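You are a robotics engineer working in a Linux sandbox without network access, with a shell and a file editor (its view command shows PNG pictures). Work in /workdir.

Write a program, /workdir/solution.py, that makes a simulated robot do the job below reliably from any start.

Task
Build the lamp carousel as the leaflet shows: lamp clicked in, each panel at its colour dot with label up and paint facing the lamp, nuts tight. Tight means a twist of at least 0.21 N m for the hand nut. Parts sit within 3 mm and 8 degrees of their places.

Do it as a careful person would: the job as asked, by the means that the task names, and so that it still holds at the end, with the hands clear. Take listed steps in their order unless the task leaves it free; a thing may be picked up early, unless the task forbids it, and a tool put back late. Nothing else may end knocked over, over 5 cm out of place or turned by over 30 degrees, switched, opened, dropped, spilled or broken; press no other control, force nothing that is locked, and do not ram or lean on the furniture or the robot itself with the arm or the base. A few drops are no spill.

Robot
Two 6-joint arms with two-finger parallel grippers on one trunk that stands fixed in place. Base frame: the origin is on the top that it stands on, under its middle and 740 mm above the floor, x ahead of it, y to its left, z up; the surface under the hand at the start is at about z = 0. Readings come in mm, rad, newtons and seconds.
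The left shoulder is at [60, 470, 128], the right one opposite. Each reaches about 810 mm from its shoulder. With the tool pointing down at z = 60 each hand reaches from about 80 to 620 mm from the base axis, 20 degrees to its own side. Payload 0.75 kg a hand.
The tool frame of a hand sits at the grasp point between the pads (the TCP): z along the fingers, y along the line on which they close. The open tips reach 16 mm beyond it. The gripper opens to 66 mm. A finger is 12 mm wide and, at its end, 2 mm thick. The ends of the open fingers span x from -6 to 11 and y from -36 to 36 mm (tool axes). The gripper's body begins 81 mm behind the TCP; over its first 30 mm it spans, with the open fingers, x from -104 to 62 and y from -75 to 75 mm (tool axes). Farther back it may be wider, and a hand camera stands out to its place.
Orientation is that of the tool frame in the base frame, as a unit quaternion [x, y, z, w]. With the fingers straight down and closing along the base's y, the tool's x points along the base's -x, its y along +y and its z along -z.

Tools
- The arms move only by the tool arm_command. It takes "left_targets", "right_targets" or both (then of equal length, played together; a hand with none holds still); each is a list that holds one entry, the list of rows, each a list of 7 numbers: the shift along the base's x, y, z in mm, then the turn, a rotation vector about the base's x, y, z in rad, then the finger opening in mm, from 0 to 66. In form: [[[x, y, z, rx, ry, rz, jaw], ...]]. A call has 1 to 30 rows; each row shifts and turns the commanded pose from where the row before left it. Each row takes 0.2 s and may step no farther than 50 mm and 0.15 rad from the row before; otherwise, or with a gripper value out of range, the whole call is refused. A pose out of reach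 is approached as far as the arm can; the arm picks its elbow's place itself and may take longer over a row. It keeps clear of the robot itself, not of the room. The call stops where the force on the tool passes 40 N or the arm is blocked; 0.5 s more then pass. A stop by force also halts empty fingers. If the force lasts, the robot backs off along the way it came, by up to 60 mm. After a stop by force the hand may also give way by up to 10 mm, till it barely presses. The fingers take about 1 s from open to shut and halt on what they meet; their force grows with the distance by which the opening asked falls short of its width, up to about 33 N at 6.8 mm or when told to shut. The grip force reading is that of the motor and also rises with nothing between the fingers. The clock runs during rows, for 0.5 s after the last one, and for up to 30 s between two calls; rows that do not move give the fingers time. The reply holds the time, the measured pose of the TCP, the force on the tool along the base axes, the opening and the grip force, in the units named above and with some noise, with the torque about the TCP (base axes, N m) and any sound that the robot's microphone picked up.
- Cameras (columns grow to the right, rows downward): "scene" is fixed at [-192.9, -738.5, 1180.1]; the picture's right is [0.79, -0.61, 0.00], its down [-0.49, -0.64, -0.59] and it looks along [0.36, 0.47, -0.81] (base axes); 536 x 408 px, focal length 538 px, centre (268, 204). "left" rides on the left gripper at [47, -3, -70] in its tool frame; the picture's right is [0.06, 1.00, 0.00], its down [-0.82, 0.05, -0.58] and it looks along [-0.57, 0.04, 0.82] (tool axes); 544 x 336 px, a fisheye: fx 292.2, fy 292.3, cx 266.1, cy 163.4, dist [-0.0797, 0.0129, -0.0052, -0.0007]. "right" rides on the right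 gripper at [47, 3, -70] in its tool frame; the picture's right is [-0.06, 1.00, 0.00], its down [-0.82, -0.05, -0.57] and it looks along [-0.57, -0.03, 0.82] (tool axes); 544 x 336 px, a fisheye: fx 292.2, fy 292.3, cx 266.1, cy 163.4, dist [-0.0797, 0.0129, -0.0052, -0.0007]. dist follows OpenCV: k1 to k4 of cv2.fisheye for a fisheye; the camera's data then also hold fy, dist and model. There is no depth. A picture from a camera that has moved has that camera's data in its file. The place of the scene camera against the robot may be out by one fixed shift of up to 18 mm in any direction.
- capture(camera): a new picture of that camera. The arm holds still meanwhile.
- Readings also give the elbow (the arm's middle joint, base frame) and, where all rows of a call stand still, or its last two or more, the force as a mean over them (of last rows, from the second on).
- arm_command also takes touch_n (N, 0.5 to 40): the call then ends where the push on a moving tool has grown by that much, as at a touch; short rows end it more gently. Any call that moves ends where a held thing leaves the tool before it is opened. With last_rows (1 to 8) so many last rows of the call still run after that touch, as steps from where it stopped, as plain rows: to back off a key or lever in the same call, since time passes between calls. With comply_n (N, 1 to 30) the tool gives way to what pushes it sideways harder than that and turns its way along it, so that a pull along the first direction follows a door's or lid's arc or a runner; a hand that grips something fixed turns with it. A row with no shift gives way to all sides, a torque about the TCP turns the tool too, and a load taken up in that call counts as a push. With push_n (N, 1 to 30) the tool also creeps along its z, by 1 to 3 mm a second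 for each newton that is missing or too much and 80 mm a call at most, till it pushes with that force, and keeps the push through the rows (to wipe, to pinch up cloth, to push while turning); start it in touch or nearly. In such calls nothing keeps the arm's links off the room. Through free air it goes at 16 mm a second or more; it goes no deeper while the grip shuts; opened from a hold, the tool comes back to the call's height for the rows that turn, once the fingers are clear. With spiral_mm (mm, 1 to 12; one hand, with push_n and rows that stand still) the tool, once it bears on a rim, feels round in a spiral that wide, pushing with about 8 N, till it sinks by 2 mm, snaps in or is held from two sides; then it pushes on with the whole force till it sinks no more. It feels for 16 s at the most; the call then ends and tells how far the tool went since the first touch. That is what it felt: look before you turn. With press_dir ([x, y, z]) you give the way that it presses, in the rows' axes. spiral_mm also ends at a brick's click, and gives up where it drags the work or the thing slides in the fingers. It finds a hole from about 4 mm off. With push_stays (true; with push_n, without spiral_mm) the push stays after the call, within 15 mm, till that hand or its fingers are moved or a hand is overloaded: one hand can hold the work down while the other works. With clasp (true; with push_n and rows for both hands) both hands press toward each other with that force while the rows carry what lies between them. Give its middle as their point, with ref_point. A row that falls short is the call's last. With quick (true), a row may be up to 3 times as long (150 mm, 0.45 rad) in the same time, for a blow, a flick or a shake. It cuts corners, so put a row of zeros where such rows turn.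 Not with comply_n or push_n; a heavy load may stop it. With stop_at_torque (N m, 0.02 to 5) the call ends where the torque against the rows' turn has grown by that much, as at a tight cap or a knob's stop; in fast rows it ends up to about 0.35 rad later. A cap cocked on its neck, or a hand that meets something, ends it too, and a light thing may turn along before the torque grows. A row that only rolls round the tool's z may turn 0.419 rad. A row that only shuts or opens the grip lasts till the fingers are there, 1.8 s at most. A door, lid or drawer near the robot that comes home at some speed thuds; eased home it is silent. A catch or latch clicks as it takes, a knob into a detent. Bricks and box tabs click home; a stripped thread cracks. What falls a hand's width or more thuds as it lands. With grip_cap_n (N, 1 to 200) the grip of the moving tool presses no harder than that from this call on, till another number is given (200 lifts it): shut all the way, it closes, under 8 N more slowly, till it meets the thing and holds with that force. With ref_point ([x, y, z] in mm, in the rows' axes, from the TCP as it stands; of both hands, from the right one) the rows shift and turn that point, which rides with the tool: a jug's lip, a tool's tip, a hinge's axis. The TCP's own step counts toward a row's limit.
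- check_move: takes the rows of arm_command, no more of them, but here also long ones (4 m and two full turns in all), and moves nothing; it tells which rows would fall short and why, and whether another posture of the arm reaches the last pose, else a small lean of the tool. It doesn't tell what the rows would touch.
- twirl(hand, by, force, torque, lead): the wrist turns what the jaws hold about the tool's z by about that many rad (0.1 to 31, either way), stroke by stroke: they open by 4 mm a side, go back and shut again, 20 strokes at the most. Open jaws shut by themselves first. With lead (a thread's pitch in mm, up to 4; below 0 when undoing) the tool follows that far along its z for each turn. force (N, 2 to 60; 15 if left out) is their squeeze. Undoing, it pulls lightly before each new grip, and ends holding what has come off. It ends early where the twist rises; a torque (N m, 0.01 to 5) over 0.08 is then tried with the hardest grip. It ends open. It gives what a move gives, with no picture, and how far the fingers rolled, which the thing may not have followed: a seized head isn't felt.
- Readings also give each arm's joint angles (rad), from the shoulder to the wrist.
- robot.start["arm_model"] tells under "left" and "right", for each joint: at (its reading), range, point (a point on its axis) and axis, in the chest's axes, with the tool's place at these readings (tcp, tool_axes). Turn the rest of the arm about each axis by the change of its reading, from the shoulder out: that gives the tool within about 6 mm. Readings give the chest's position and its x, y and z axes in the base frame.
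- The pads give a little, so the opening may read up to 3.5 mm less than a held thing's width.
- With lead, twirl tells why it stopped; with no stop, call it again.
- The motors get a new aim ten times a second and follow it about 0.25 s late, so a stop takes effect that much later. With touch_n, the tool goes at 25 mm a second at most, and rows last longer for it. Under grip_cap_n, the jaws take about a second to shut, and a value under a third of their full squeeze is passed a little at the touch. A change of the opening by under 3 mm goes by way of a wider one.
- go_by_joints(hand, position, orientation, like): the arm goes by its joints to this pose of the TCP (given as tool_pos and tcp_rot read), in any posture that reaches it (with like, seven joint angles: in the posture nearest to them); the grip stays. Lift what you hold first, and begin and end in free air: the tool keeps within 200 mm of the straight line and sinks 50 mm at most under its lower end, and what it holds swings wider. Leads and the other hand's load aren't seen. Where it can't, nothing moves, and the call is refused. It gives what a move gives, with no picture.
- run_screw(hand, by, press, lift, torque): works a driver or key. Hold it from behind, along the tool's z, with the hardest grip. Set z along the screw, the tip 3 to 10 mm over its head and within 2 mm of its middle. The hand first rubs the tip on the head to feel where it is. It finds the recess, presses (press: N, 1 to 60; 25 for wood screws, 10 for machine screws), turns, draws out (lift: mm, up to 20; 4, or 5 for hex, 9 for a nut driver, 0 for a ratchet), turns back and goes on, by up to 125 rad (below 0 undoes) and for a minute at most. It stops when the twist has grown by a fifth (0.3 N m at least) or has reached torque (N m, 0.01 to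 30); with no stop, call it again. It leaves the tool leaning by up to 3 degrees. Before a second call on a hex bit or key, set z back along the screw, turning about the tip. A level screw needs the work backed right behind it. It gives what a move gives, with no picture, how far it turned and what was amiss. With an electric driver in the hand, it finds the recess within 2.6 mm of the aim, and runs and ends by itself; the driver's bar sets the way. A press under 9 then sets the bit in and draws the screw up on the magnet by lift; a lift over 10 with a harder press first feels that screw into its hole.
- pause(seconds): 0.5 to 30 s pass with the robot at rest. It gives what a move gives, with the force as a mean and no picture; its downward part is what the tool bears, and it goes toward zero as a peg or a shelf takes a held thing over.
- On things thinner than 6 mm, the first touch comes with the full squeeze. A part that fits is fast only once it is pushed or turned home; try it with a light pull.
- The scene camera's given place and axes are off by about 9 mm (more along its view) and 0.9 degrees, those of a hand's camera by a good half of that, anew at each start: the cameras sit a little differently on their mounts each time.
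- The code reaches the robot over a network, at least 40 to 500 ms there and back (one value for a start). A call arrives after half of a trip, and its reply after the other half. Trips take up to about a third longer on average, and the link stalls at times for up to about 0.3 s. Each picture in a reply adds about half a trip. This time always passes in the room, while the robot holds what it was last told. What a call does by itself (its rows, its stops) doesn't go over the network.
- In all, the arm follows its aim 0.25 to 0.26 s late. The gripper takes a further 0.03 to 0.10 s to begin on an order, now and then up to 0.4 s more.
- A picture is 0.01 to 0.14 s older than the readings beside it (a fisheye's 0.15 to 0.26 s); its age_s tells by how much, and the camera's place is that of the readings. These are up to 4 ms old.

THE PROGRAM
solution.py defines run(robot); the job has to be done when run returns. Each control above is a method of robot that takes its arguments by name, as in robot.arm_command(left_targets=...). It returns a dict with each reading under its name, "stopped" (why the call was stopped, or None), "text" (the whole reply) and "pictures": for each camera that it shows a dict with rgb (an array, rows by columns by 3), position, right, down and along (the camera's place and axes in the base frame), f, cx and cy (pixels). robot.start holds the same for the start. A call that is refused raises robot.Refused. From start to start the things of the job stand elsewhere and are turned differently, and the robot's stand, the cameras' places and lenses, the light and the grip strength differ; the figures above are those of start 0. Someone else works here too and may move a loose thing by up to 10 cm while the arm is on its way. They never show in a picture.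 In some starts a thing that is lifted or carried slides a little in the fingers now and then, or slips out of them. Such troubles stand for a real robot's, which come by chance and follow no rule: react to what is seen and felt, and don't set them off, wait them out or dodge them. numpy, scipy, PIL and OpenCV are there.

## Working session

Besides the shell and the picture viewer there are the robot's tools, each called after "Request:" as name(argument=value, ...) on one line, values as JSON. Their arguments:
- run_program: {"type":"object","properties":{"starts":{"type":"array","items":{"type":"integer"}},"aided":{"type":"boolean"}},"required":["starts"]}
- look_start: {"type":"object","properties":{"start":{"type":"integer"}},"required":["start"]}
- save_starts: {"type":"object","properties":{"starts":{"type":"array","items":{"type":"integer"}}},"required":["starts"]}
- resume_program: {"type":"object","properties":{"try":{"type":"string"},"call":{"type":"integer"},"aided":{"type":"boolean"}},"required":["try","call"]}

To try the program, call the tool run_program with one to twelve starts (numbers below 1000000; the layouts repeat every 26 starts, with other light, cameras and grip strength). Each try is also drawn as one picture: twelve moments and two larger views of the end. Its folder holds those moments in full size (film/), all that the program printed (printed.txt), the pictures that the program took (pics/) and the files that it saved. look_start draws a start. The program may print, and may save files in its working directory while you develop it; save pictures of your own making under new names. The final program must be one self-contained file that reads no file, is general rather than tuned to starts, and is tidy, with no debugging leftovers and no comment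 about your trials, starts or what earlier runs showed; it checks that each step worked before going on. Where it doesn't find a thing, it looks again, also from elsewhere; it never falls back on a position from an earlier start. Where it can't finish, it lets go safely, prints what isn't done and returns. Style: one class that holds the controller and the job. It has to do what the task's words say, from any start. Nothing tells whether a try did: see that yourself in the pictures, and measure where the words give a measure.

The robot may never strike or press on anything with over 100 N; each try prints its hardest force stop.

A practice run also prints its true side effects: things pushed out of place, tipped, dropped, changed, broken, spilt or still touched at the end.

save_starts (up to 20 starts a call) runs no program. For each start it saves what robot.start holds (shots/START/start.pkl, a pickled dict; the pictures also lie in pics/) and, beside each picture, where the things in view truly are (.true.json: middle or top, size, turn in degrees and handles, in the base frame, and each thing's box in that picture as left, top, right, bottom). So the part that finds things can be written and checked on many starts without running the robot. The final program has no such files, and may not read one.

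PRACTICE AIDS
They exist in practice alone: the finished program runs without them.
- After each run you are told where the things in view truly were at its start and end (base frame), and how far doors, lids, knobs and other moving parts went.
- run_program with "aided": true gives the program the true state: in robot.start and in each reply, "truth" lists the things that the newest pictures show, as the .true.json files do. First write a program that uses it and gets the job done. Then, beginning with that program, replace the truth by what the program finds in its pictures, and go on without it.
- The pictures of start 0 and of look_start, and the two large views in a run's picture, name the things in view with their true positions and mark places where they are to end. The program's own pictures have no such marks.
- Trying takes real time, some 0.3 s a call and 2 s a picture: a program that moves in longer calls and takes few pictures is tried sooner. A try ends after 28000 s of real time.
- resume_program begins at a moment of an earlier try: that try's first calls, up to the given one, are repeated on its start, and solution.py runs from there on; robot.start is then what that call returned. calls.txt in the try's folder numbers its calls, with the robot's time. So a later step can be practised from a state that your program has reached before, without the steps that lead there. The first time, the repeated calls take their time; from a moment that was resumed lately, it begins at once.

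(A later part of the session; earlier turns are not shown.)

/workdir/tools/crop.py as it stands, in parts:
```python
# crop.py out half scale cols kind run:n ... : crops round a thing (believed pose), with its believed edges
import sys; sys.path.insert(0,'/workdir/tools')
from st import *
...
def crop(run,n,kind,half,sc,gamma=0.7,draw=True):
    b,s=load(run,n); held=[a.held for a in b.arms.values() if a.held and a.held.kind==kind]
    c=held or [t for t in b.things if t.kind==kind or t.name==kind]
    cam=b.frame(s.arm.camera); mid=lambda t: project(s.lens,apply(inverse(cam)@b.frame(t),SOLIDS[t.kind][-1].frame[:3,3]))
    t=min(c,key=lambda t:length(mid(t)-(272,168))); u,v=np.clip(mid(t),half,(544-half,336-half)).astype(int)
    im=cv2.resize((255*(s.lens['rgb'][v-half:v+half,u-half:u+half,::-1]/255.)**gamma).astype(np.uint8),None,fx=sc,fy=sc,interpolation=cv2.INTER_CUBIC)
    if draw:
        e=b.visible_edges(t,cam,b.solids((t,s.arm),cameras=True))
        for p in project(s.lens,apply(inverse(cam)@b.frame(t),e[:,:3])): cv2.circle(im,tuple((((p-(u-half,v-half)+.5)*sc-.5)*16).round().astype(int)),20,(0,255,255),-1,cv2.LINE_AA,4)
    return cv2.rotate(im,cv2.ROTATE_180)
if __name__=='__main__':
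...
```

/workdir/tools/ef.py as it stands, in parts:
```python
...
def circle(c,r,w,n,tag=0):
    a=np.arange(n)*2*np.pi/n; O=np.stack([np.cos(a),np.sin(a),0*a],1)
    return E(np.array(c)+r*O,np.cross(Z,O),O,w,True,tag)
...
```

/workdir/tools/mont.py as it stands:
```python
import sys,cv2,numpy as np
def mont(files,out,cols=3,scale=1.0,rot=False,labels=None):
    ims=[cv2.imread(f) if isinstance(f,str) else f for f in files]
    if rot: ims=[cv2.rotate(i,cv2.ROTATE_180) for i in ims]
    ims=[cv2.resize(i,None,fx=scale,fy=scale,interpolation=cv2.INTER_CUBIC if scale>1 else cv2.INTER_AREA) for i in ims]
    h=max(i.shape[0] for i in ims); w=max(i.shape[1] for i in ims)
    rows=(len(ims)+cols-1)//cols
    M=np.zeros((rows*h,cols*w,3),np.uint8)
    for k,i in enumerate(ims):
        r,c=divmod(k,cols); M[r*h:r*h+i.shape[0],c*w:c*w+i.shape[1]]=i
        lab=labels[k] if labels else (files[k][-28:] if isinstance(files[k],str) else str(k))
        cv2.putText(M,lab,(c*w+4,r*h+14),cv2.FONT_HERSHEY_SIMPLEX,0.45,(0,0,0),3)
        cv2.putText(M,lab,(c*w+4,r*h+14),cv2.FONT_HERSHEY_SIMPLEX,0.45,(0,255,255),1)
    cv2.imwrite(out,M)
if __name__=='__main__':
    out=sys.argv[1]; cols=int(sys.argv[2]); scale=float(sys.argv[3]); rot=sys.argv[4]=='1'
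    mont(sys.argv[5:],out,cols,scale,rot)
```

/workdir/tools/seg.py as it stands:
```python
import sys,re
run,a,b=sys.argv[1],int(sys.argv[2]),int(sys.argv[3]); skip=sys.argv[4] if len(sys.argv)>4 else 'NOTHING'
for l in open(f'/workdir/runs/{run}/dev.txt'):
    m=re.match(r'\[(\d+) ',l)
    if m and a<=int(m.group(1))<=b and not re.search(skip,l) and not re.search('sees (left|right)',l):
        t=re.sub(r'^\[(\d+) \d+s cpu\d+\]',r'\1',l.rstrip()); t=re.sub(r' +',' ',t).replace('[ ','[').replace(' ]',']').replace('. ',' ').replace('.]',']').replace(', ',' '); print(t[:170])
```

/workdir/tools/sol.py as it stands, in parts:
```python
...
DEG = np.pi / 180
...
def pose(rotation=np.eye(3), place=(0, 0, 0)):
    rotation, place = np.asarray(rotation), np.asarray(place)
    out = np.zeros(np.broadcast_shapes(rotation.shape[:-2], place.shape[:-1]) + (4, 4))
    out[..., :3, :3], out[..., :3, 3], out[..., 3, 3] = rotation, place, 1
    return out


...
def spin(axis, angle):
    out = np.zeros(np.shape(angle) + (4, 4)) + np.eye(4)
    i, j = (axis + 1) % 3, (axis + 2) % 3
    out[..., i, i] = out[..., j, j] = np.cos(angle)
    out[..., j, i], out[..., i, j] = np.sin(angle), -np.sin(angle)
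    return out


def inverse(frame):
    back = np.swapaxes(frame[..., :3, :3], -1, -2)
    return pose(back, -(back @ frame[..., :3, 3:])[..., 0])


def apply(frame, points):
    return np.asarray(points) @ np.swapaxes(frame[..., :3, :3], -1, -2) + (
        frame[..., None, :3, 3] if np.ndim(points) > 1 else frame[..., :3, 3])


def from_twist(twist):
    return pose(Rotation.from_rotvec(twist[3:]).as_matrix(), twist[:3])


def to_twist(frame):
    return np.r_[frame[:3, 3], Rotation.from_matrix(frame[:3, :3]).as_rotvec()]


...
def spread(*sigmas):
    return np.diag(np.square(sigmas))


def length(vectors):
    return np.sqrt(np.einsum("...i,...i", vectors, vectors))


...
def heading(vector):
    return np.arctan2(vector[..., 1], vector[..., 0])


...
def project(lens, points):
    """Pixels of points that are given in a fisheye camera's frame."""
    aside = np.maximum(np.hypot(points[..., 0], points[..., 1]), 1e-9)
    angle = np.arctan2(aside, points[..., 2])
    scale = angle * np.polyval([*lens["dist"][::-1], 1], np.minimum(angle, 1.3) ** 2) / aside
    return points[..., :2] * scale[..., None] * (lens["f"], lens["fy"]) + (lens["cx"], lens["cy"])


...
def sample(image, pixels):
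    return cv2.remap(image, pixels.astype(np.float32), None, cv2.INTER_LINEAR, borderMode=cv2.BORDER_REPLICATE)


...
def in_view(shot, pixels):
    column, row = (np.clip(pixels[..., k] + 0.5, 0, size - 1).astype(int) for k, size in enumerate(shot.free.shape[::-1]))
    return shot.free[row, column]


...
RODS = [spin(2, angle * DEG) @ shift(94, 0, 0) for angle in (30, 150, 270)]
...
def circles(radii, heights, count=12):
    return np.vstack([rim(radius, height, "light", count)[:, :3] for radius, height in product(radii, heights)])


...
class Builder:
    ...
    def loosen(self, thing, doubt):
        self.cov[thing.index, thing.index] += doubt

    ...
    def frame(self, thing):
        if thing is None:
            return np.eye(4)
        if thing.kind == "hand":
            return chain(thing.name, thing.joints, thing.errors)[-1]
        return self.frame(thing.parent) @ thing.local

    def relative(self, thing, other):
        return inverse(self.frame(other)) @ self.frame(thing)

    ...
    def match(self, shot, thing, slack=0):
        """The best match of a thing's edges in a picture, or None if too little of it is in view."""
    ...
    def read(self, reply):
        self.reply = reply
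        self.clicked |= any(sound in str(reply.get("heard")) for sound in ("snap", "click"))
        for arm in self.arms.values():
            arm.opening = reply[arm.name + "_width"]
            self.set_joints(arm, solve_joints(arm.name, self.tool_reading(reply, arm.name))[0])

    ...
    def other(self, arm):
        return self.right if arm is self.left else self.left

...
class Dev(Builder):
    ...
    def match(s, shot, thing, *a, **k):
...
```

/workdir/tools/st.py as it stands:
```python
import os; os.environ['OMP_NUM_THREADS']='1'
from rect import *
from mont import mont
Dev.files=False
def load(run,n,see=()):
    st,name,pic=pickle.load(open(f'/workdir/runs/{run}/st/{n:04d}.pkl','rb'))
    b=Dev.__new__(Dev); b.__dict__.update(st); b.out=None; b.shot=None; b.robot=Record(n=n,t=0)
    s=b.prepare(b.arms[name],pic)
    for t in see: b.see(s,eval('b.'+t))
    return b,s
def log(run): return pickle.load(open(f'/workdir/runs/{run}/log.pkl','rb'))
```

View /workdir/tmp/m.png

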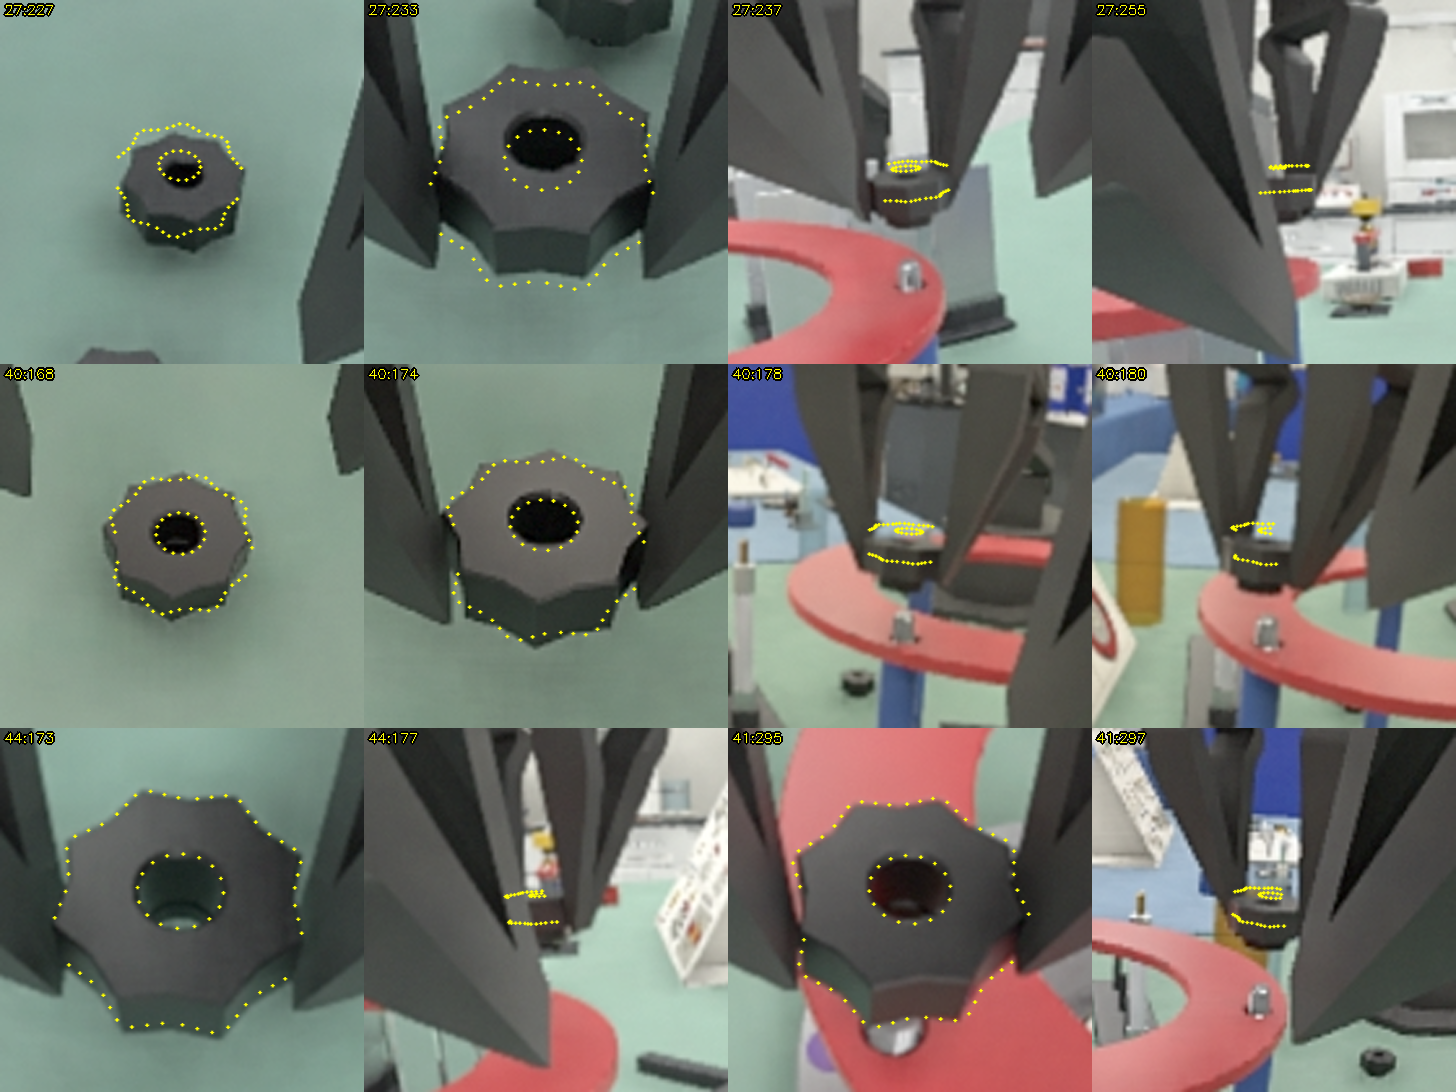

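```bash
cd /workdir; python3 - <<'E'
s=open('tools/crop.py').read()
s=s.replace("    return cv2.rotate","""        for a in b.arms.values():
            tips=np.array([(x,sd*(a.opening/2+y),z) for sd in (-1,1) for x,y,z in [(-2,0,16),(7.8,0,16),(7.8,1.9,16),(-2,1.9,16),(-11.3,2.5,-9.5),(13.4,14.1,-12)]])
            for p in project(s.lens,apply(inverse(cam)@b.frame(a),tips)): cv2.circle(im,tuple((((p-(u-half,v-half)+.5)*sc-.5)*16).round().astype(int)),30,(0,0,255),-1,cv2.LINE_AA,4)
        for th in [b.base]:
            P=np.vstack([apply(r,circles([4],[153],16)) for r in RODS])
            for p in project(s.lens,apply(inverse(cam)@b.frame(th),P)): cv2.circle(im,tuple((((p-(u-half,v-half)+.5)*sc-.5)*16).round().astype(int)),16,(255,0,0),-1,cv2.LINE_AA,4)
    return cv2.rotate""")
open('tools/crop.py','w').write(s)
E
python3 tools/crop.py 50 3.8 4 nut 020_27:233 235 237 255 020_40:174 176 178 180 020_29:265 267 020_41:295 297 2>&1 | tail -3; python3 tools/seg.py 020_start27 226 233 | grep slide;  python3 tools/seg.py 020_start40 167 174 | grep slide; ls runs/020_start29/st | tr '\n' ' ' | sed 's/.pkl//g' | cut -c400-; python3 - <<'E'
import sys; sys.path.insert(0,'/workdir/tools')
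from st import *
Dev.quiet=True
for s in (26,27,29,40,41,44):
    b,sh=load(f'020_start{s}',21)
    for a in b.arms.values(): print(s,a.name,a.mount[:3,3].round(1),a.mount[:3,2].round(2),to_twist(inverse(a.mount)@a.camera.local)*np.repeat([1,1/DEG],3),round(a.window.lens['f']),np.sqrt(np.diag(b.cov[a.camera.index,a.camera.index]))*np.repeat([1,1/DEG],3))
E
```

```text
    st,name,pic=pickle.load(open(f'/workdir/runs/{run}/st/{n:04d}.pkl','rb'))
                            ~~~~^^^^^^^^^^^^^^^^^^^^^^^^^^^^^^^^^^^^^^^^^^^^
FileNotFoundError: [Errno 2] No such file or directory: '/workdir/runs/020_start29/st/0265.pkl'
228 slide l [2.7 0.3 -21.1] miss [-1.2 -0.4 0.2]
229 slide l [1.5 -0.6 -15.2] miss [-0.4 0 1]
230 slide l [0.5 -0.5 -8] miss [-0.7 0.4 -0.1]
232 slide l [0 0 12] miss [-0.1 -0.6 1]
169 slide r [0.9 2.4 -22.4] miss [-0.7 -0.3 -0.5]
170 slide r [1.2 2.3 -14.4] miss [-1.2 0.3 -0.1]
171 slide r [1.4 0.6 -6.8] miss [0.4 -0.5 -0.8]
173 slide r [0 0 12] miss [0.1 0.4 -0.1]
 0257 0260 0262 0264 0267 0268 0271 0272 0278 0280 0282 0285 0286 0291 0297 0299 0301 0303 0305 0306 0308 0309 0316 0318 0322 0325 0326 
26 left [ 47.3  -2.4 -69.5] [-0.57  0.03  0.82] [-0.1  -2.22 -2.33  0.09  0.39  0.  ] 292 [0.16 0.1  0.18 0.05 0.09 0.03]
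26 right [ 46.9   3.3 -69.9] [-0.57 -0.03  0.82] [ 0.29  4.25 -3.96  0.38 -0.13 -0.68] 292 [0.15 0.11 0.2  0.05 0.08 0.03]
27 left [ 47.3  -2.3 -68.9] [-0.57  0.03  0.82] [ 1.59 -1.16 -3.24  0.1   0.2   0.34] 292 [0.16 0.1  0.18 0.05 0.09 0.03]
27 right [ 47.4   3.1 -69.6] [-0.57 -0.04  0.82] [-0.86  3.69 -7.33 -0.3   0.05  0.21] 292 [0.16 0.11 0.21 0.05 0.08 0.03]
29 left [ 47.1  -2.9 -69. ] [-0.58  0.03  0.82] [-4.81  2.88  9.19  0.37  0.03  0.15] 292 [0.12 0.09 0.16 0.05 0.07 0.03]
29 right [ 47.    2.4 -70.2] [-0.57 -0.04  0.82] [ 3.   -1.48 -9.47 -0.05 -0.21  0.05] 292 [0.18 0.11 0.2  0.05 0.09 0.03]
40 left [ 47.5  -2.7 -69.1] [-0.58  0.03  0.82] [-3.83  3.22  1.16  0.49  0.01 -0.11] 292 [0.13 0.1  0.18 0.05 0.07 0.03]
40 right [ 45.3   2.6 -67.3] [-0.57 -0.03  0.82] [  4.6   -0.38 -15.43  -0.19  -0.21   0.19] 292 [0.18 0.11 0.21 0.06 0.09 0.03]
41 left [ 47.3  -3.2 -68.8] [-0.58  0.03  0.82] [-3.16 -1.36 -3.19 -0.25  0.57  0.02] 292 [0.16 0.1  0.18 0.05 0.09 0.03]
41 right [ 47.7   2.4 -69.9] [-0.58 -0.04  0.82] [ 7.01 -2.16  3.75 -0.44 -0.11 -0.38] 292 [0.15 0.09 0.16 0.05 0.08 0.03]
44 left [ 47.1  -2.8 -69.3] [-0.57  0.03  0.82] [-0.05  3.34  8.31  0.02  0.28 -0.17] 292 [0.12 0.09 0.16 0.05 0.07 0.03]
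44 right [ 47.2   2.8 -70.1] [-0.57 -0.03  0.82] [ 5.95  1.37 -3.21  0.29  0.01  0.11] 292 [0.15 0.1  0.19 0.05 0.08 0.03]
```

```bash
cd /workdir; python3 tools/crop.py 50 3.8 4 nut 020_27:233 235 237 255 020_40:174 176 178 180 020_29:260 262 020_41:295 297 2>&1 | tail -3
```

```text
(no output)
```

View /workdir/tmp/m.png

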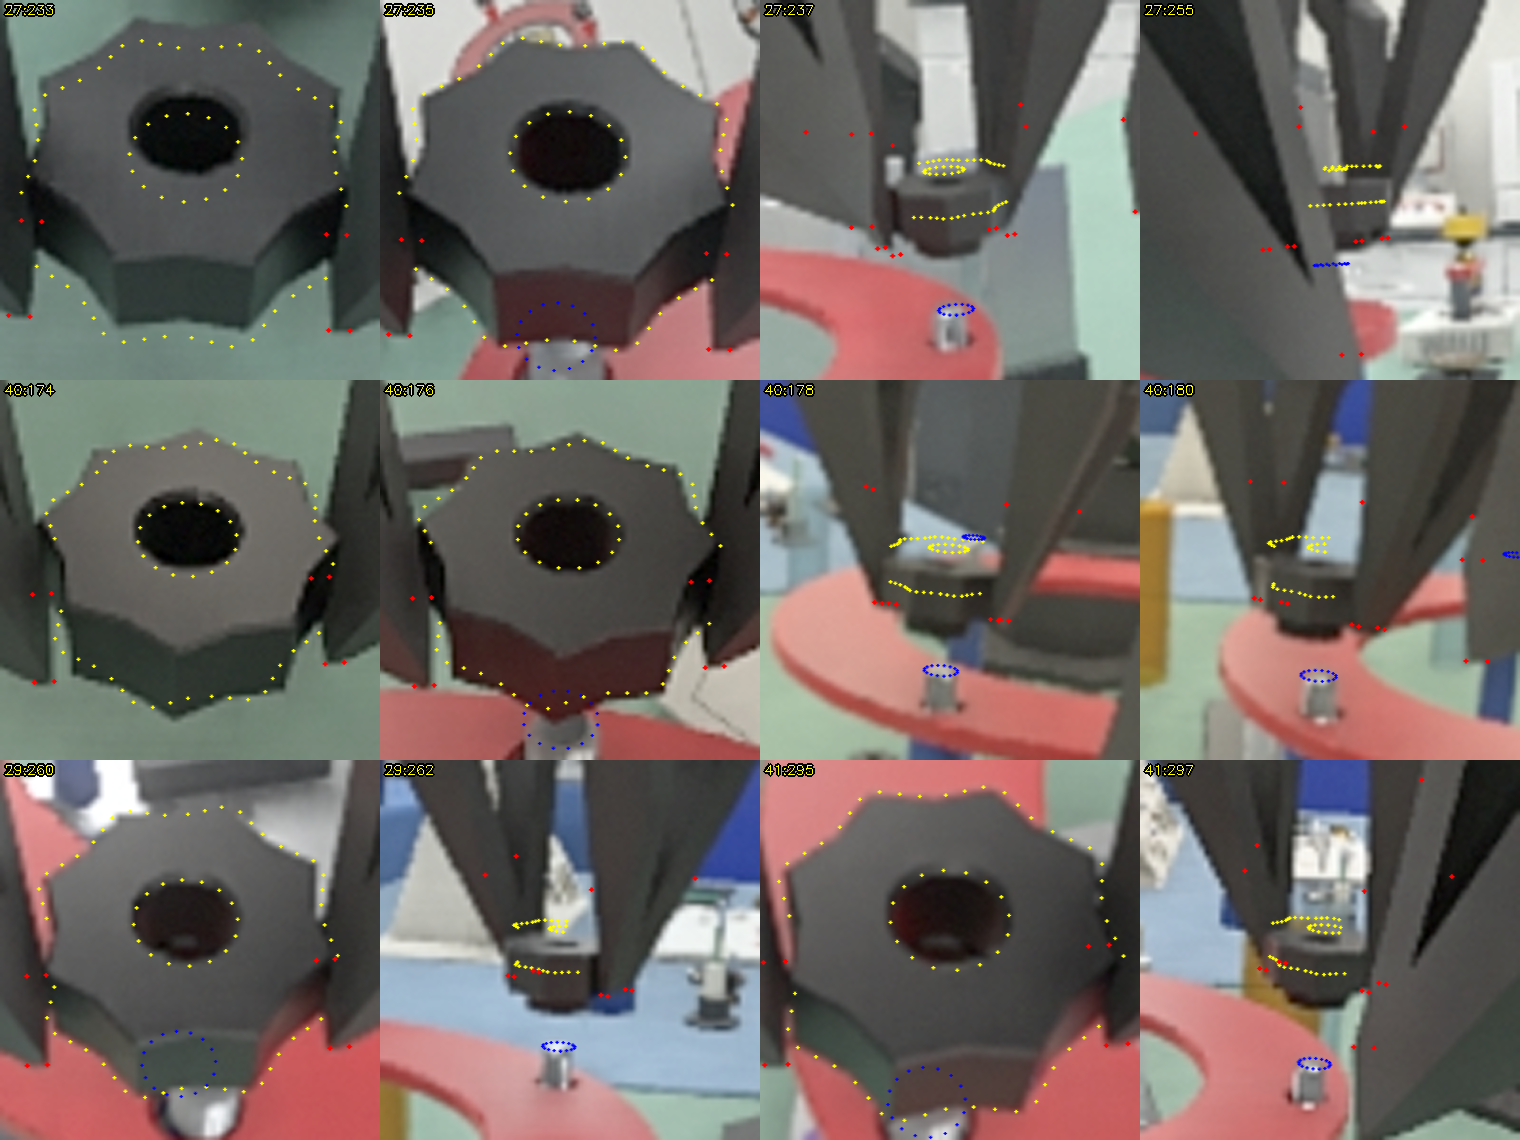

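```bash
cd /workdir; cat > tmp/a.py <<'E'
import sys; sys.path.insert(0,'/workdir/tools')
from st import *
import sol,glob,re
Dev.quiet=True
V=[]
for run in sorted(glob.glob('runs/020*')):
    run=run[5:]
    for l in open(f'runs/{run}/dev.txt'):
        m=re.match(r'\[(\d+) .*sees nut n64 sh0\.[89]',l)
        if m and int(m.group(1))>30 and os.path.exists(f'runs/{run}/st/{int(m.group(1)):04d}.pkl') and (run,int(m.group(1))) not in V: V.append((run,int(m.group(1))))
ims=[];rad=[]
for run,n in V[:40]:
    b,s=load(run,n)
    if s.arm.held: continue
    cam=b.frame(s.arm.camera); t=min([t for t in b.things if t.kind=='nut'],key=lambda t:length(b.frame(t)[:3,3]-cam[:3,3]))
    d=length(b.frame(t)[:3,3]-cam[:3,3])
    if t.parent is not None or d>180: continue
    b.loosen(t,spread(5,5,.02,1e-4,1e-4,.3)); f=b.match(s,t); fr=b.relative(t,s.arm.camera)@from_twist(f.twist)
    if f.share<.8: continue
    g=np.dstack([*np.meshgrid(np.linspace(-20,20,200),np.linspace(-20,20,200)),np.full((200,200),16)])
    eye=apply(inverse(fr),np.zeros(3)); a=round(heading(eye)/(np.pi/4))*np.pi/4
    im=sample(s.lens['rgb'],project(s.lens,apply(fr@spin(2,a),g)))
    ims.append(im); print(run,n,round(d),round(f.share,2),end='; ')
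M=np.mean(ims,0).astype(np.uint8)
out=[]
for im in [M]+ims[:5]:
    im=cv2.resize(im[...,::-1],None,fx=2.4,fy=2.4,interpolation=cv2.INTER_CUBIC).copy()
    for r,c in ((4.5,(0,255,255)),(12,(0,0,255)),(13,(255,0,0)),(14,(0,255,255)),(15,(0,0,255))):
        for k in range(32): cv2.circle(im,(int(240+12*r*np.cos(k*np.pi/16)),int(240+12*r*np.sin(k*np.pi/16))),1,c,-1)
    out.append(im)
mont(out,'tmp/m.png',3)
E
python3 tmp/a.py
```

```text
020_start27 227 144 0.93; 020_start27 377 151 0.98; 020_start27 391 143 0.89; 020_start27 414 145 0.95; 020_start27 416 145 0.94; 020_start27 457 151 0.83; 020_start27 474 143 0.81; 020_start27 477 152 0.93; Traceback (most recent call last):
  File "/workdir/tmp/a.py", line 18, in <module>
    b.loosen(t,spread(5,5,.02,1e-4,1e-4,.3)); f=b.match(s,t); fr=b.relative(t,s.arm.camera)@from_twist(f.twist)
                                                                                                       ^^^^^^^
AttributeError: 'NoneType' object has no attribute 'twist'
```

View /workdir/tmp/m.png

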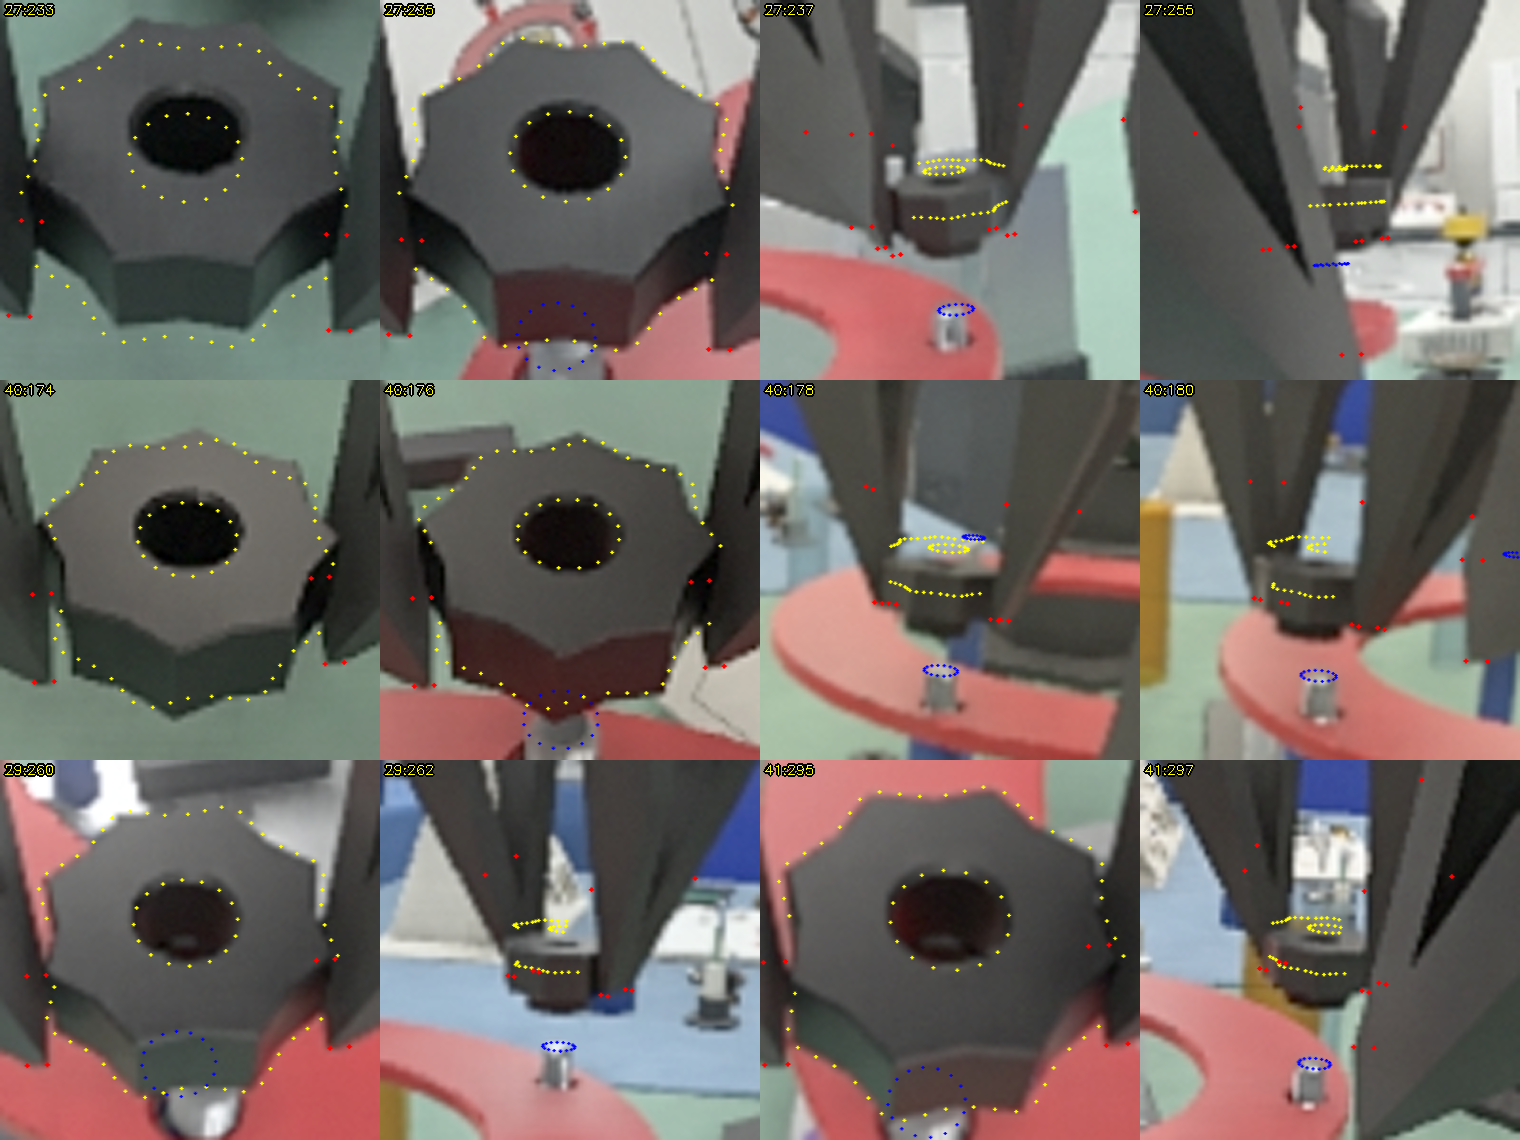

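```bash
cd /workdir; sed -i 's/f=b.match(s,t); fr=/f=b.match(s,t)\n    if f is None: continue\n    fr=/; s/ print(run,n,round(d),round(f.share,2),end=.; .)//' tmp/a.py; python3 tmp/a.py && echo ok; grep -h "hand nut" -A12 shots/1/pics/000_scene.true.json | head -30 | tr -d ' \n'
```

```text
ok
{"time_s":0.0,"things":[{"name":"carouselbase","centre":[290.0,-11.0,77.0],"size":[216.0,216.0,153.0],"yaw":-91.0,"tilt":0,"foot_top_z":[0.0,153.0],"box":[186,181,247,254]},{"name":"redexposurepanel","centre":[229.0,256.0,68.0],"size":[50.0,3.0,120.0],"yaw":-129.0,"tilt":2,"foot_top_z":[8.0,128.0],"box":[159,167,168,196]},{"name":"yellowexposurepanel","centre":[208.0,352.0,68.0],"size":[50.0,3.0,120.0],"yaw":-129.0,"tilt":2,"foot_top_z":[8.0,128.0],"box":[144,158,154,190]},{"name":"blueexposurepanel","centre":[131.0,255.0,68.0],"size":[50.0,3.0,120.0],"yaw":-129.0,"tilt":2,"foot_top_z":[8.0,128.0],"box":[131,174,142,208]},{"name":"orangeexposurepanel","centre":[190.0,207.0,68.0],"size":[50.0,3.0,120.0],"yaw":-129.0,"tilt":2,"foot_top_z":[8.0,128.0],"box":[153,176,162,207]},{"name":"greenexposurepanel","centre":[173.0,301.0,68.0],"size":[50.0,3.0,120.0],"yaw":-129.0,"tilt":2,"foot_top_z":[8.0,128.0],"box":[140,166,148,199]},{"name":"purpleexposurepanel","centre":[268.0,304.0,68.0],"size":[50.0,3.0,120.0],"yaw":-129.0,"tilt":2,"foot_top_z":[8.0,128.0],"box":[165,159,174,190]},{"name":"narrowfiltertube","centre":[263.0,-201.0,57.0],"size":[30.0,30.0,114.0],"yaw":-64.0,"tilt":0,"foot_top_z":[0.0,114.0],"box":[225,235,237,273]},{"name":"widefiltertube","centre":[251.0,-349.0,57.0],"size":[47.0,47.0,114.0],"yaw":-101.0,"tilt":0,"foot_top_z":[0.0,114.0],"box":[241,262,260,306]},{"name":"filterlid","centre":[487.0,-387.0,9.0],"size":[50.0,50.0,17.0],"yaw":-151.0,"tilt":0,"foot_top_z":[0.0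,17.0],"box":[322,270,339,285]},{"name":"spacertube","centre":[351.0,-251.0,67.0],"size":[14.0,14.0,122.0],"yaw":-88.0,"tilt":0,"foot_top_z":[6.0,128.0],"box":[263,232,268,269]},{"name":"spacertube","centre":[353.0,-303.0,67.0],"size":[14.0,14.0,122.0],"yaw":-88.0,"tilt":0,"foot_top_z":[6.0,128.0],"box":[272,242,278,279]},{"name":"spacertube","centre":[355.0,-355.0,67.0],"size":[14.0,14.0,122.0],"yaw":-88.0,"tilt":0,"foot_top_z":[6.0,128.0],"box":[282,251,288,289]},{"name":"topring","centre":[465.0,264.0,17.0],"size":[208.0,208.0,6.0],"yaw":-90.0,"tilt":0,"foot_top_z":[14.0,20.0],"box":[207,166,254,195]},{"name":"xenonlamp","centre":[350.0,-199.0,69.0],"size":[14.0,14.0,126.0],"yaw":-88.0,"tilt":0,"foot_top_z":[6.0,132.0],"box":[254,224,259,256]},{"name":"handnut","centre":[80.0,-122.0,8.0],"size":[28.0,28.0,16.0],"yaw":-7.0,"tilt":0,"foot_top_z":[0.0,16.0],"box":[158,267,168,276]}]}
```

View /workdir/tmp/m.png

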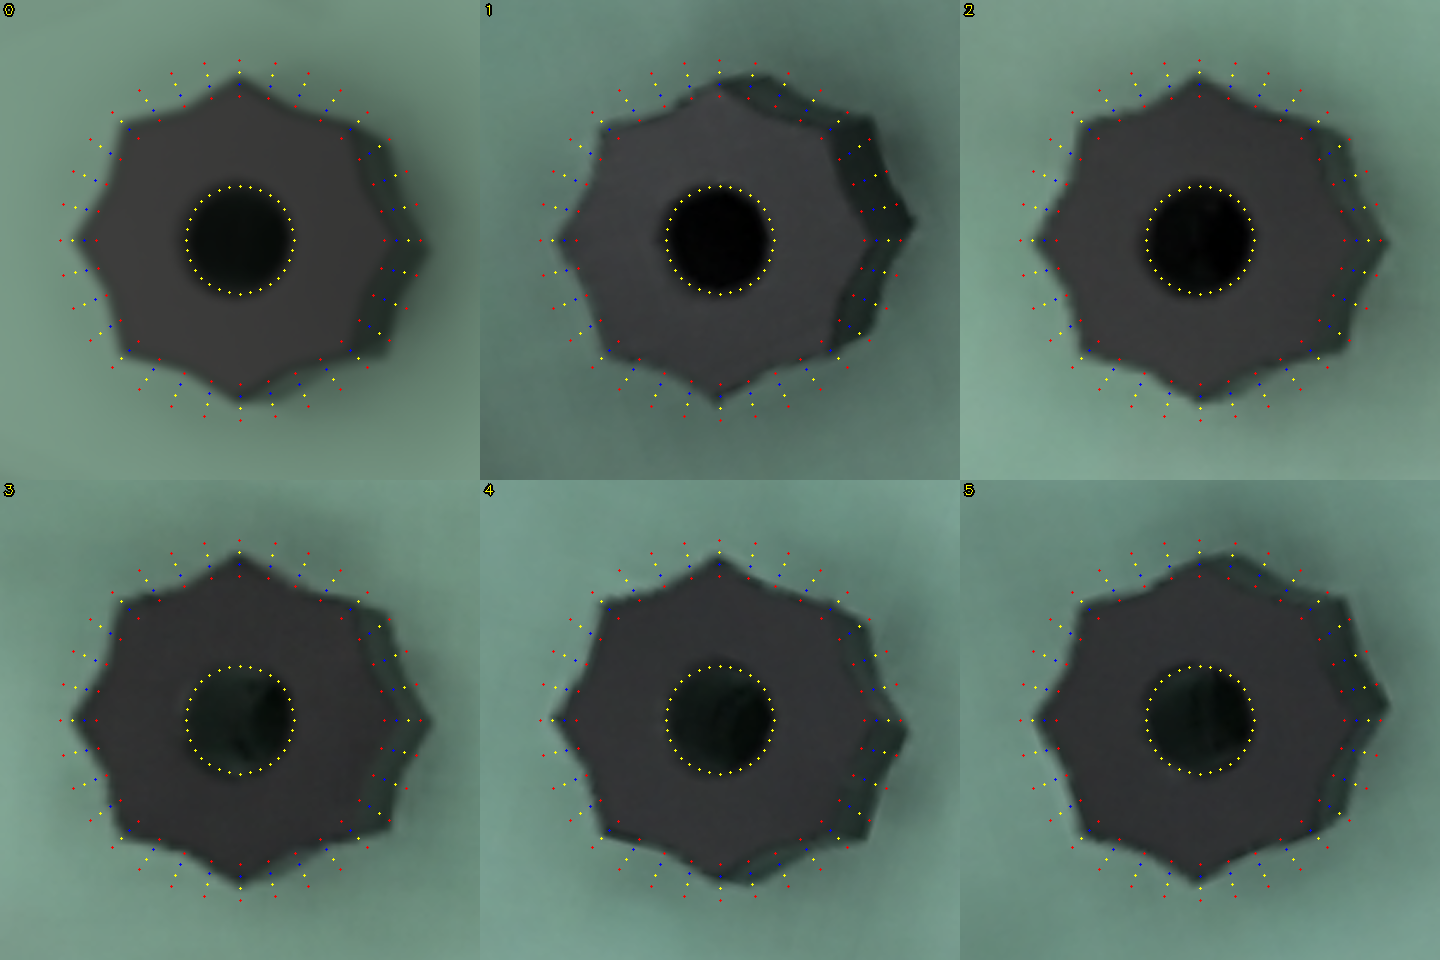

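```bash
cd /workdir; cat > tmp/a.py <<'E'
import sys; sys.path.insert(0,'/workdir/tools')
from st import *
import sol,glob,re
Dev.quiet=True
out=[];lab=[]
for run in ('020_start44','020_start41','020_start40','020_start29'):
    for f in sorted(glob.glob(f'runs/{run}/st/*.pkl')):
        n=int(f[-8:-4]); st,name,pic=pickle.load(open(f,'rb'))
        o=st['arms']['left' if name=='right' else 'right']
        if not(o.held and o.held.kind=='nut'): continue
        b,s=load(run,n); t=b.other(s.arm).held; fr=b.frame(t)
        if not 153<fr[2,3]<175: continue
        cam=b.frame(s.arm.camera); eye=cam[:3,3]-fr[:3,3]
        F=pose(place=fr[:3,3])@spin(2,heading(eye))
        y,z=np.meshgrid(np.linspace(-20,20,320),np.linspace(22,-26,384))
        px=project(s.lens,apply(inverse(cam)@F,np.dstack([0*y,y,z])))
        if not in_view(s,px[[100,250],[160,160]]).all(): continue
        im=(255*(sample(s.lens['rgb'],px)[...,::-1]/255.)**.6).astype(np.uint8).copy()
        for k in range(-20,21,5): cv2.circle(im,(160+8*k,176),1,(0,255,255),-1); cv2.circle(im,(160,176-8*k),1,(0,255,255),-1)
        out.append((length(eye),im,f'{run[-2:]}:{n} d{length(eye):.0f} el{np.arcsin(eye[2]/length(eye))/DEG:.0f}'))
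out.sort(key=lambda o:o[0]); print(len(out))
mont([o[1] for o in out[:20:2]],'tmp/m.png',5,labels=[o[2] for o in out[:20:2]])
E
python3 tmp/a.py && echo ok
```

```text
33
ok
```

View /workdir/tmp/m.png

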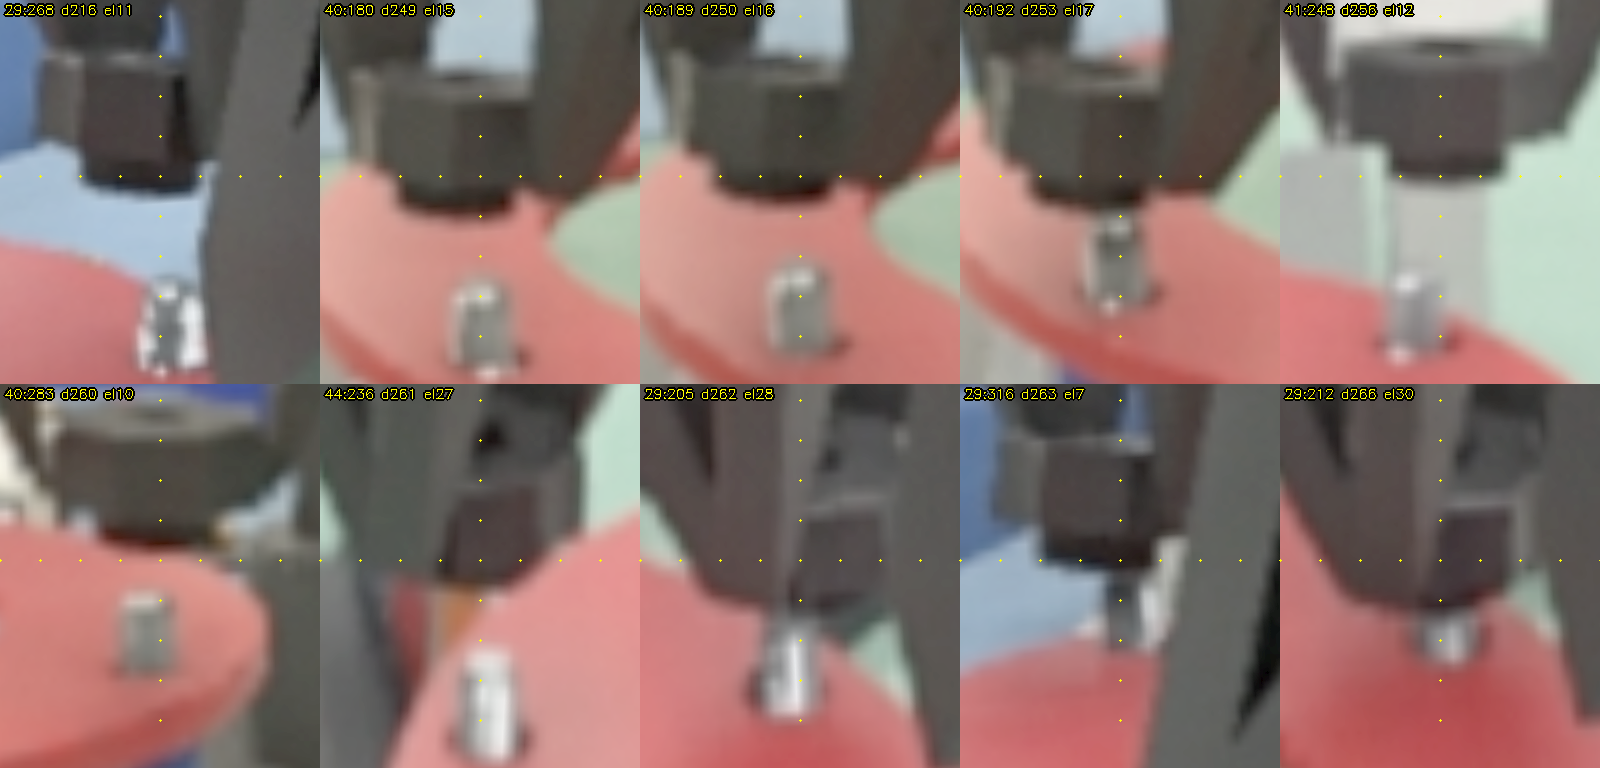

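```bash
cd /workdir; python3 tools/seg.py 020_start27 22 31 'slide|sees (base|ring|panel|lid|wide|narrow|nut|lamp rack.*XX)|no view|spot|dots' | tail -12;  python3 tools/seg.py 020_start27 47 50 'slide|sees (base|ring|panel|lid|wide|narrow|nut)|no view' | tail -14; python3 tools/seg.py 020_start26 215 221; python3 tools/seg.py 020_start26 363 369;  python3 tools/seg.py 020_start26 387 390 'sees (base|ring|panel|lid|wide|narrow|lamp)|no view|again' | tail -12; grep "spot nut" runs/020_start26/dev.txt | head -8;  python3 tools/seg.py 020_start27 384 391 slide
```

```text
22 r sees lamp rack n76 sh0.79 sur0.1 [0.4 0.1 0] [0 -0 -0] sg [1.6 1.8 1] [0.2 0.2 0.2]
22 paints [[0.21 0.17 0.37 0.19 0.01 0.02] [1.03 1.13 0.66 0.58 0.72 0.0]] [2 5 4 1 0 3] [4 1 1 18 70 36]
23 travel l [125 322 172] q [-1.25 -0.75 2.39 0.09 1.39 -0.67] miss [-2.2 -0.1 0.4] [-0.2 0.1 0.1]
24 jaw l 66.0 -> 66.2 0.1
25 paints [[0.21 0.17 0.37 0.19 0.01 0.02] [1.03 1.15 0.66 0.65 0.81 0.96]] [2 5 4 1 3 0] [4 2 1 21 2 3]
25 === spacer right merit 0.418 lean 32 final
26 travel l [250 370 290] q [-0.48 -0.45 1.8 0 1.79 0.03] miss [-0.9 -0.1 0.2] [-0.2 -0.1 -0.1]
27 jaw r 26.0 -> 26.2 0.0
28 travel r [326 -301 166] q [0.71 -0.42 2.3 -0.3 0.78 0.57] miss [0.4 0.9 0.6] [-0 0.2 0]
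29 r sees spacer n51 sh0.04 sur1.7 [0.7 1.3 -0.7] [-0.4 0.2 -0] sg [1.6 1.7 1.2] [0.6 0.6 0.2]
29 MISHAP the spacer isn't where it was
30 travel l [230 430 330] q [-0.4 -0.51 1.71 0.17 2 1.24] miss [0.9 -0.7 -1.1] [-0.2 -0.1 -0.4]
47 again nut [True True None True None True True True]
47 again nut [None None None None True True None True]
47 again nut [True True None True None True None True]
47 l sees spacer n50 sh0.87 sur19.0 [-1.2 4 4.5] [0.3 1.9 0] sg [2 1.7 1.7] [0.6 0.6 0.2]
47 r sees spacer n40 sh0.00 sur0.0 [0 0 -0] [0 -0 -0] sg [1.5 1.7 1.2] [0.6 0.3 0.2]
47 r sees spacer n80 sh0.67 sur29.9 [-1.7 7.1 0.5] [-1 -0.4 0] sg [1.4 1.6 0.9] [0.6 0.3 0.2]
47 again spacer [None None True None None False None True]
47 === spacer right merit 0.398 lean 32 final
48 jaw r 26.0 -> 26.2 0.1
49 travel r [322 -301 165] q [0.81 -0.4 2.29 -0.5 0.87 1.04] miss [0.7 0.3 0] [-0 0.1 -0]
50 r sees lamp rack n15 sh0.21 sur0.0 [0.1 -0 -0.1] [-0 -0 -0] sg [1.4 1.4 1.1] [0.2 0.2 0.2]
50 r sees lamp rack n15 sh0.24 sur0.1 [0.2 -0 -0] [-0 -0 -0.8] sg [1.4 1.4 1.1] [0.2 0.2 0.2]
50 r sees spacer n50 sh0.99 sur34.1 [0.2 7.9 0.3] [1.4 -0.2 -0.2] sg [1.4 1.4 1.1] [0.4 0.3 0.2]
50 MISHAP the spacer isn't where it was
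215 r sees nut n64 sh0.87 sur33.2 [-3.2 0.3 -0.5] [-0.4 0.4 16.1] sg [1 0.9 0.9] [0.5 0.6 3.5]
215 TRUE nut [([-44.0 -100.0 8.0] 111.0 0)] est [267.9 36.5 145.9]
215 nut z 145.85240973562352
215 === nut right merit 0.212 lean 0 final
216 travel l [250 370 290] q [-0.51 -0.46 1.8 0.02 1.73 0.02] miss [-1.5 -0.5 -1] [-0.2 0.1 0.2]
217 jaw r 44.0 -> 43.8 0.1
220 travel r [57 -255 66] q [1.56 -0.31 2.46 0.01 0.98 -0.37] miss [1.2 -1 -0] [0 0 0.2]
221 r sees nut n64 sh0.00 sur0.0 [-0 -0 -0] [-0 0 0] sg [1.3 1.3 0.8] [0.2 0.2 0.9]
221 r sees nut n64 sh0.00 sur0.0 [0 0 -0] [0 0 0] sg [1.3 1.3 0.8] [0.2 0.2 0.9]
221 MISHAP the nut isn't where it was
363 r sees nut n64 sh0.81 sur2.4 [-0.6 1.1 -1.7] [0.1 -0.3 -14.1] sg [1.1 1.2 3.1] [0.6 0.6 17.2]
363 TRUE nut [([-44.0 -100.0 8.0] 111.0 0)] est [100.2 49.8 142.4]
363 nut z 142.44676518296362
363 === nut right merit 0.297 lean 0 final
364 travel l [250 370 290] q [-0.5 -0.46 1.81 0.03 1.73 0.02] miss [-1.4 0.6 -1] [-0.4 -0.2 -0]
365 jaw r 44.0 -> 44.6 0.1
368 travel r [-46 -332 66] q [2.2 -0.48 2.59 0.01 1.01 -0.08] miss [-0.8 -0.4 -0.1] [-0.1 -0.1 0.2]
369 r sees nut n64 sh0.00 sur0.0 [0 0 0] [0 0 0] sg [1.8 1.8 0.8] [0.2 0.2 1.5]
369 r sees nut n64 sh0.00 sur0.0 [0 -0 0] [-0 -0 -0] sg [1.8 1.8 0.8] [0.2 0.2 1.5]
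369 MISHAP the nut isn't where it was
387 travel r [250 -370 290] q [0.47 -0.44 1.79 0.01 1.78 -0.05] miss [-0.1 -0.1 0.1] [0.1 -0.1 -0.2]
387 r sees nut n53 sh0.00 sur0.0 [0 0 0] [0 -0 -0] sg [2 2 1.2] [0.2 0.2 1.5]
387 spot nut 0.72 [258 394 0] 0
387 l sees nut n51 sh0.35 sur5.1 [8.2 4.9 -0] [0 -0.1 7.2] sg [4.4 4.3 0.8] [0.2 0.2 14.3]
387 l sees nut n55 sh0.33 sur1.0 [1.4 -1 0] [-0 -0 13.5] sg [4.4 4.3 0.9] [0.2 0.2 14.3]
387 l sees nut n50 sh0.49 sur5.9 [9 2.3 -0.2] [0 -0.1 -17.6] sg [4.4 4.3 0.9] [0.2 0.2 14.3]
387 === nut left merit 0.034 lean 32 relay
388 jaw l 44.0 -> 44.1 0.1
389 travel l [263 424 59] q [0.3 -0.26 2.58 -0.62 0.99 2.19] miss [-1.2 0.7 -1] [0 -0.2 -0]
390 l sees nut n49 sh0.11 sur1.8 [0.1 -1.8 0.5] [-0 -0 -0.6] sg [1.7 1.6 0.8] [0.2 0.2 1.8]
390 l sees nut n49 sh0.17 sur4.2 [9.6 4.9 -0] [-0 -0 -0.3] sg [1.7 1.6 0.8] [0.2 0.2 1.8]
390 MISHAP the nut isn't where it was
[22 58s cpu14] spot nut 0.94 [  58. -254.    0.] 0
[22 58s cpu14] spot nut 0.78 [ -46. -334.    0.] 0
[22 58s cpu15] spot nut 0.71 [  54. -262.    0.] 0
[239 613s cpu66] spot nut 0.74 [ -50. -326.    0.] 0
[387 1043s cpu89] spot nut 0.72 [258. 394.   0.] 0
[408 1103s cpu97] spot nut 0.74 [262. 390.   0.] 0
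[429 1163s cpu103] spot nut 0.75 [262. 390.   0.] 0
[447 1210s cpu107] spot nut 0.72 [262. 390.   0.] 0
384 travel r [95 70 34] q [1.5 0.78 1.01 0.01 1.35 0.31] miss [-1.4 0.9 -0.9] [-0.2 -0.2 -0.2]
385 r sees nut n50 sh0.34 sur5.0 [0.7 -0.3 0.4] [-0.2 -0.1 1.9] sg [0.5 0.9 1] [0.7 0.7 1.8]
385 r sees nut n50 sh0.41 sur10.4 [-0.1 -2.6 3.2] [-3.4 0.8 4.6] sg [0.5 0.9 1] [0.7 0.7 1.8]
386 lower 9 [-0.54 0.77 10.21 0.18 0.26 -0.23] [0.0 2.0 1.2]
387 lower 4 [1.27 0.24 4.23 0.25 0.17 -0.38] [-0.3 1.4 1.5]
388 lower 0 [1.13 0.24 1.24 0.18 0.26 -0.38] [0.5 -0.7 5.8]
389 jaw r 36.0 -> 35.9 0.0
391 r sees base n42 sh0.69 sur4.6 [1.4 0 1.6] [-0.1 -0.1 0.1] sg [0.9 1 1] [0.2 0.2 0.2]
391 r sees nut n64 sh0.83 sur51.4 [0.4 0.2 0.4] [0 0.1 12.3] sg [2.3 2.3 0.6] [0.2 0.2 1.7]
391 r sees nut n64 sh0.89 sur32.4 [-0.2 -1.3 4.3] [-0.2 -0.2 13.7] sg [2.3 2.3 0.6] [0.2 0.2 1.7]
391 left [False] [0 0 0 0 0 0]
391 TRUE nut [([458.0 57.0 14.0] -106.0 90)] est [95 70 0]
391 MISHAP the nut hasn't stayed in place
```

```bash
cd /workdir; python3 tools/mont.py tmp/m.png 3 0.48 0 runs/020_start27/ov/0029.jpg runs/020_start27/ov/0050.jpg runs/020_start27/ov/0391.jpg runs/020_start26/ov/0221.jpg runs/020_start26/ov/0369.jpg runs/020_start26/ov/0390.jpg && echo ok
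```

```text
ok
```

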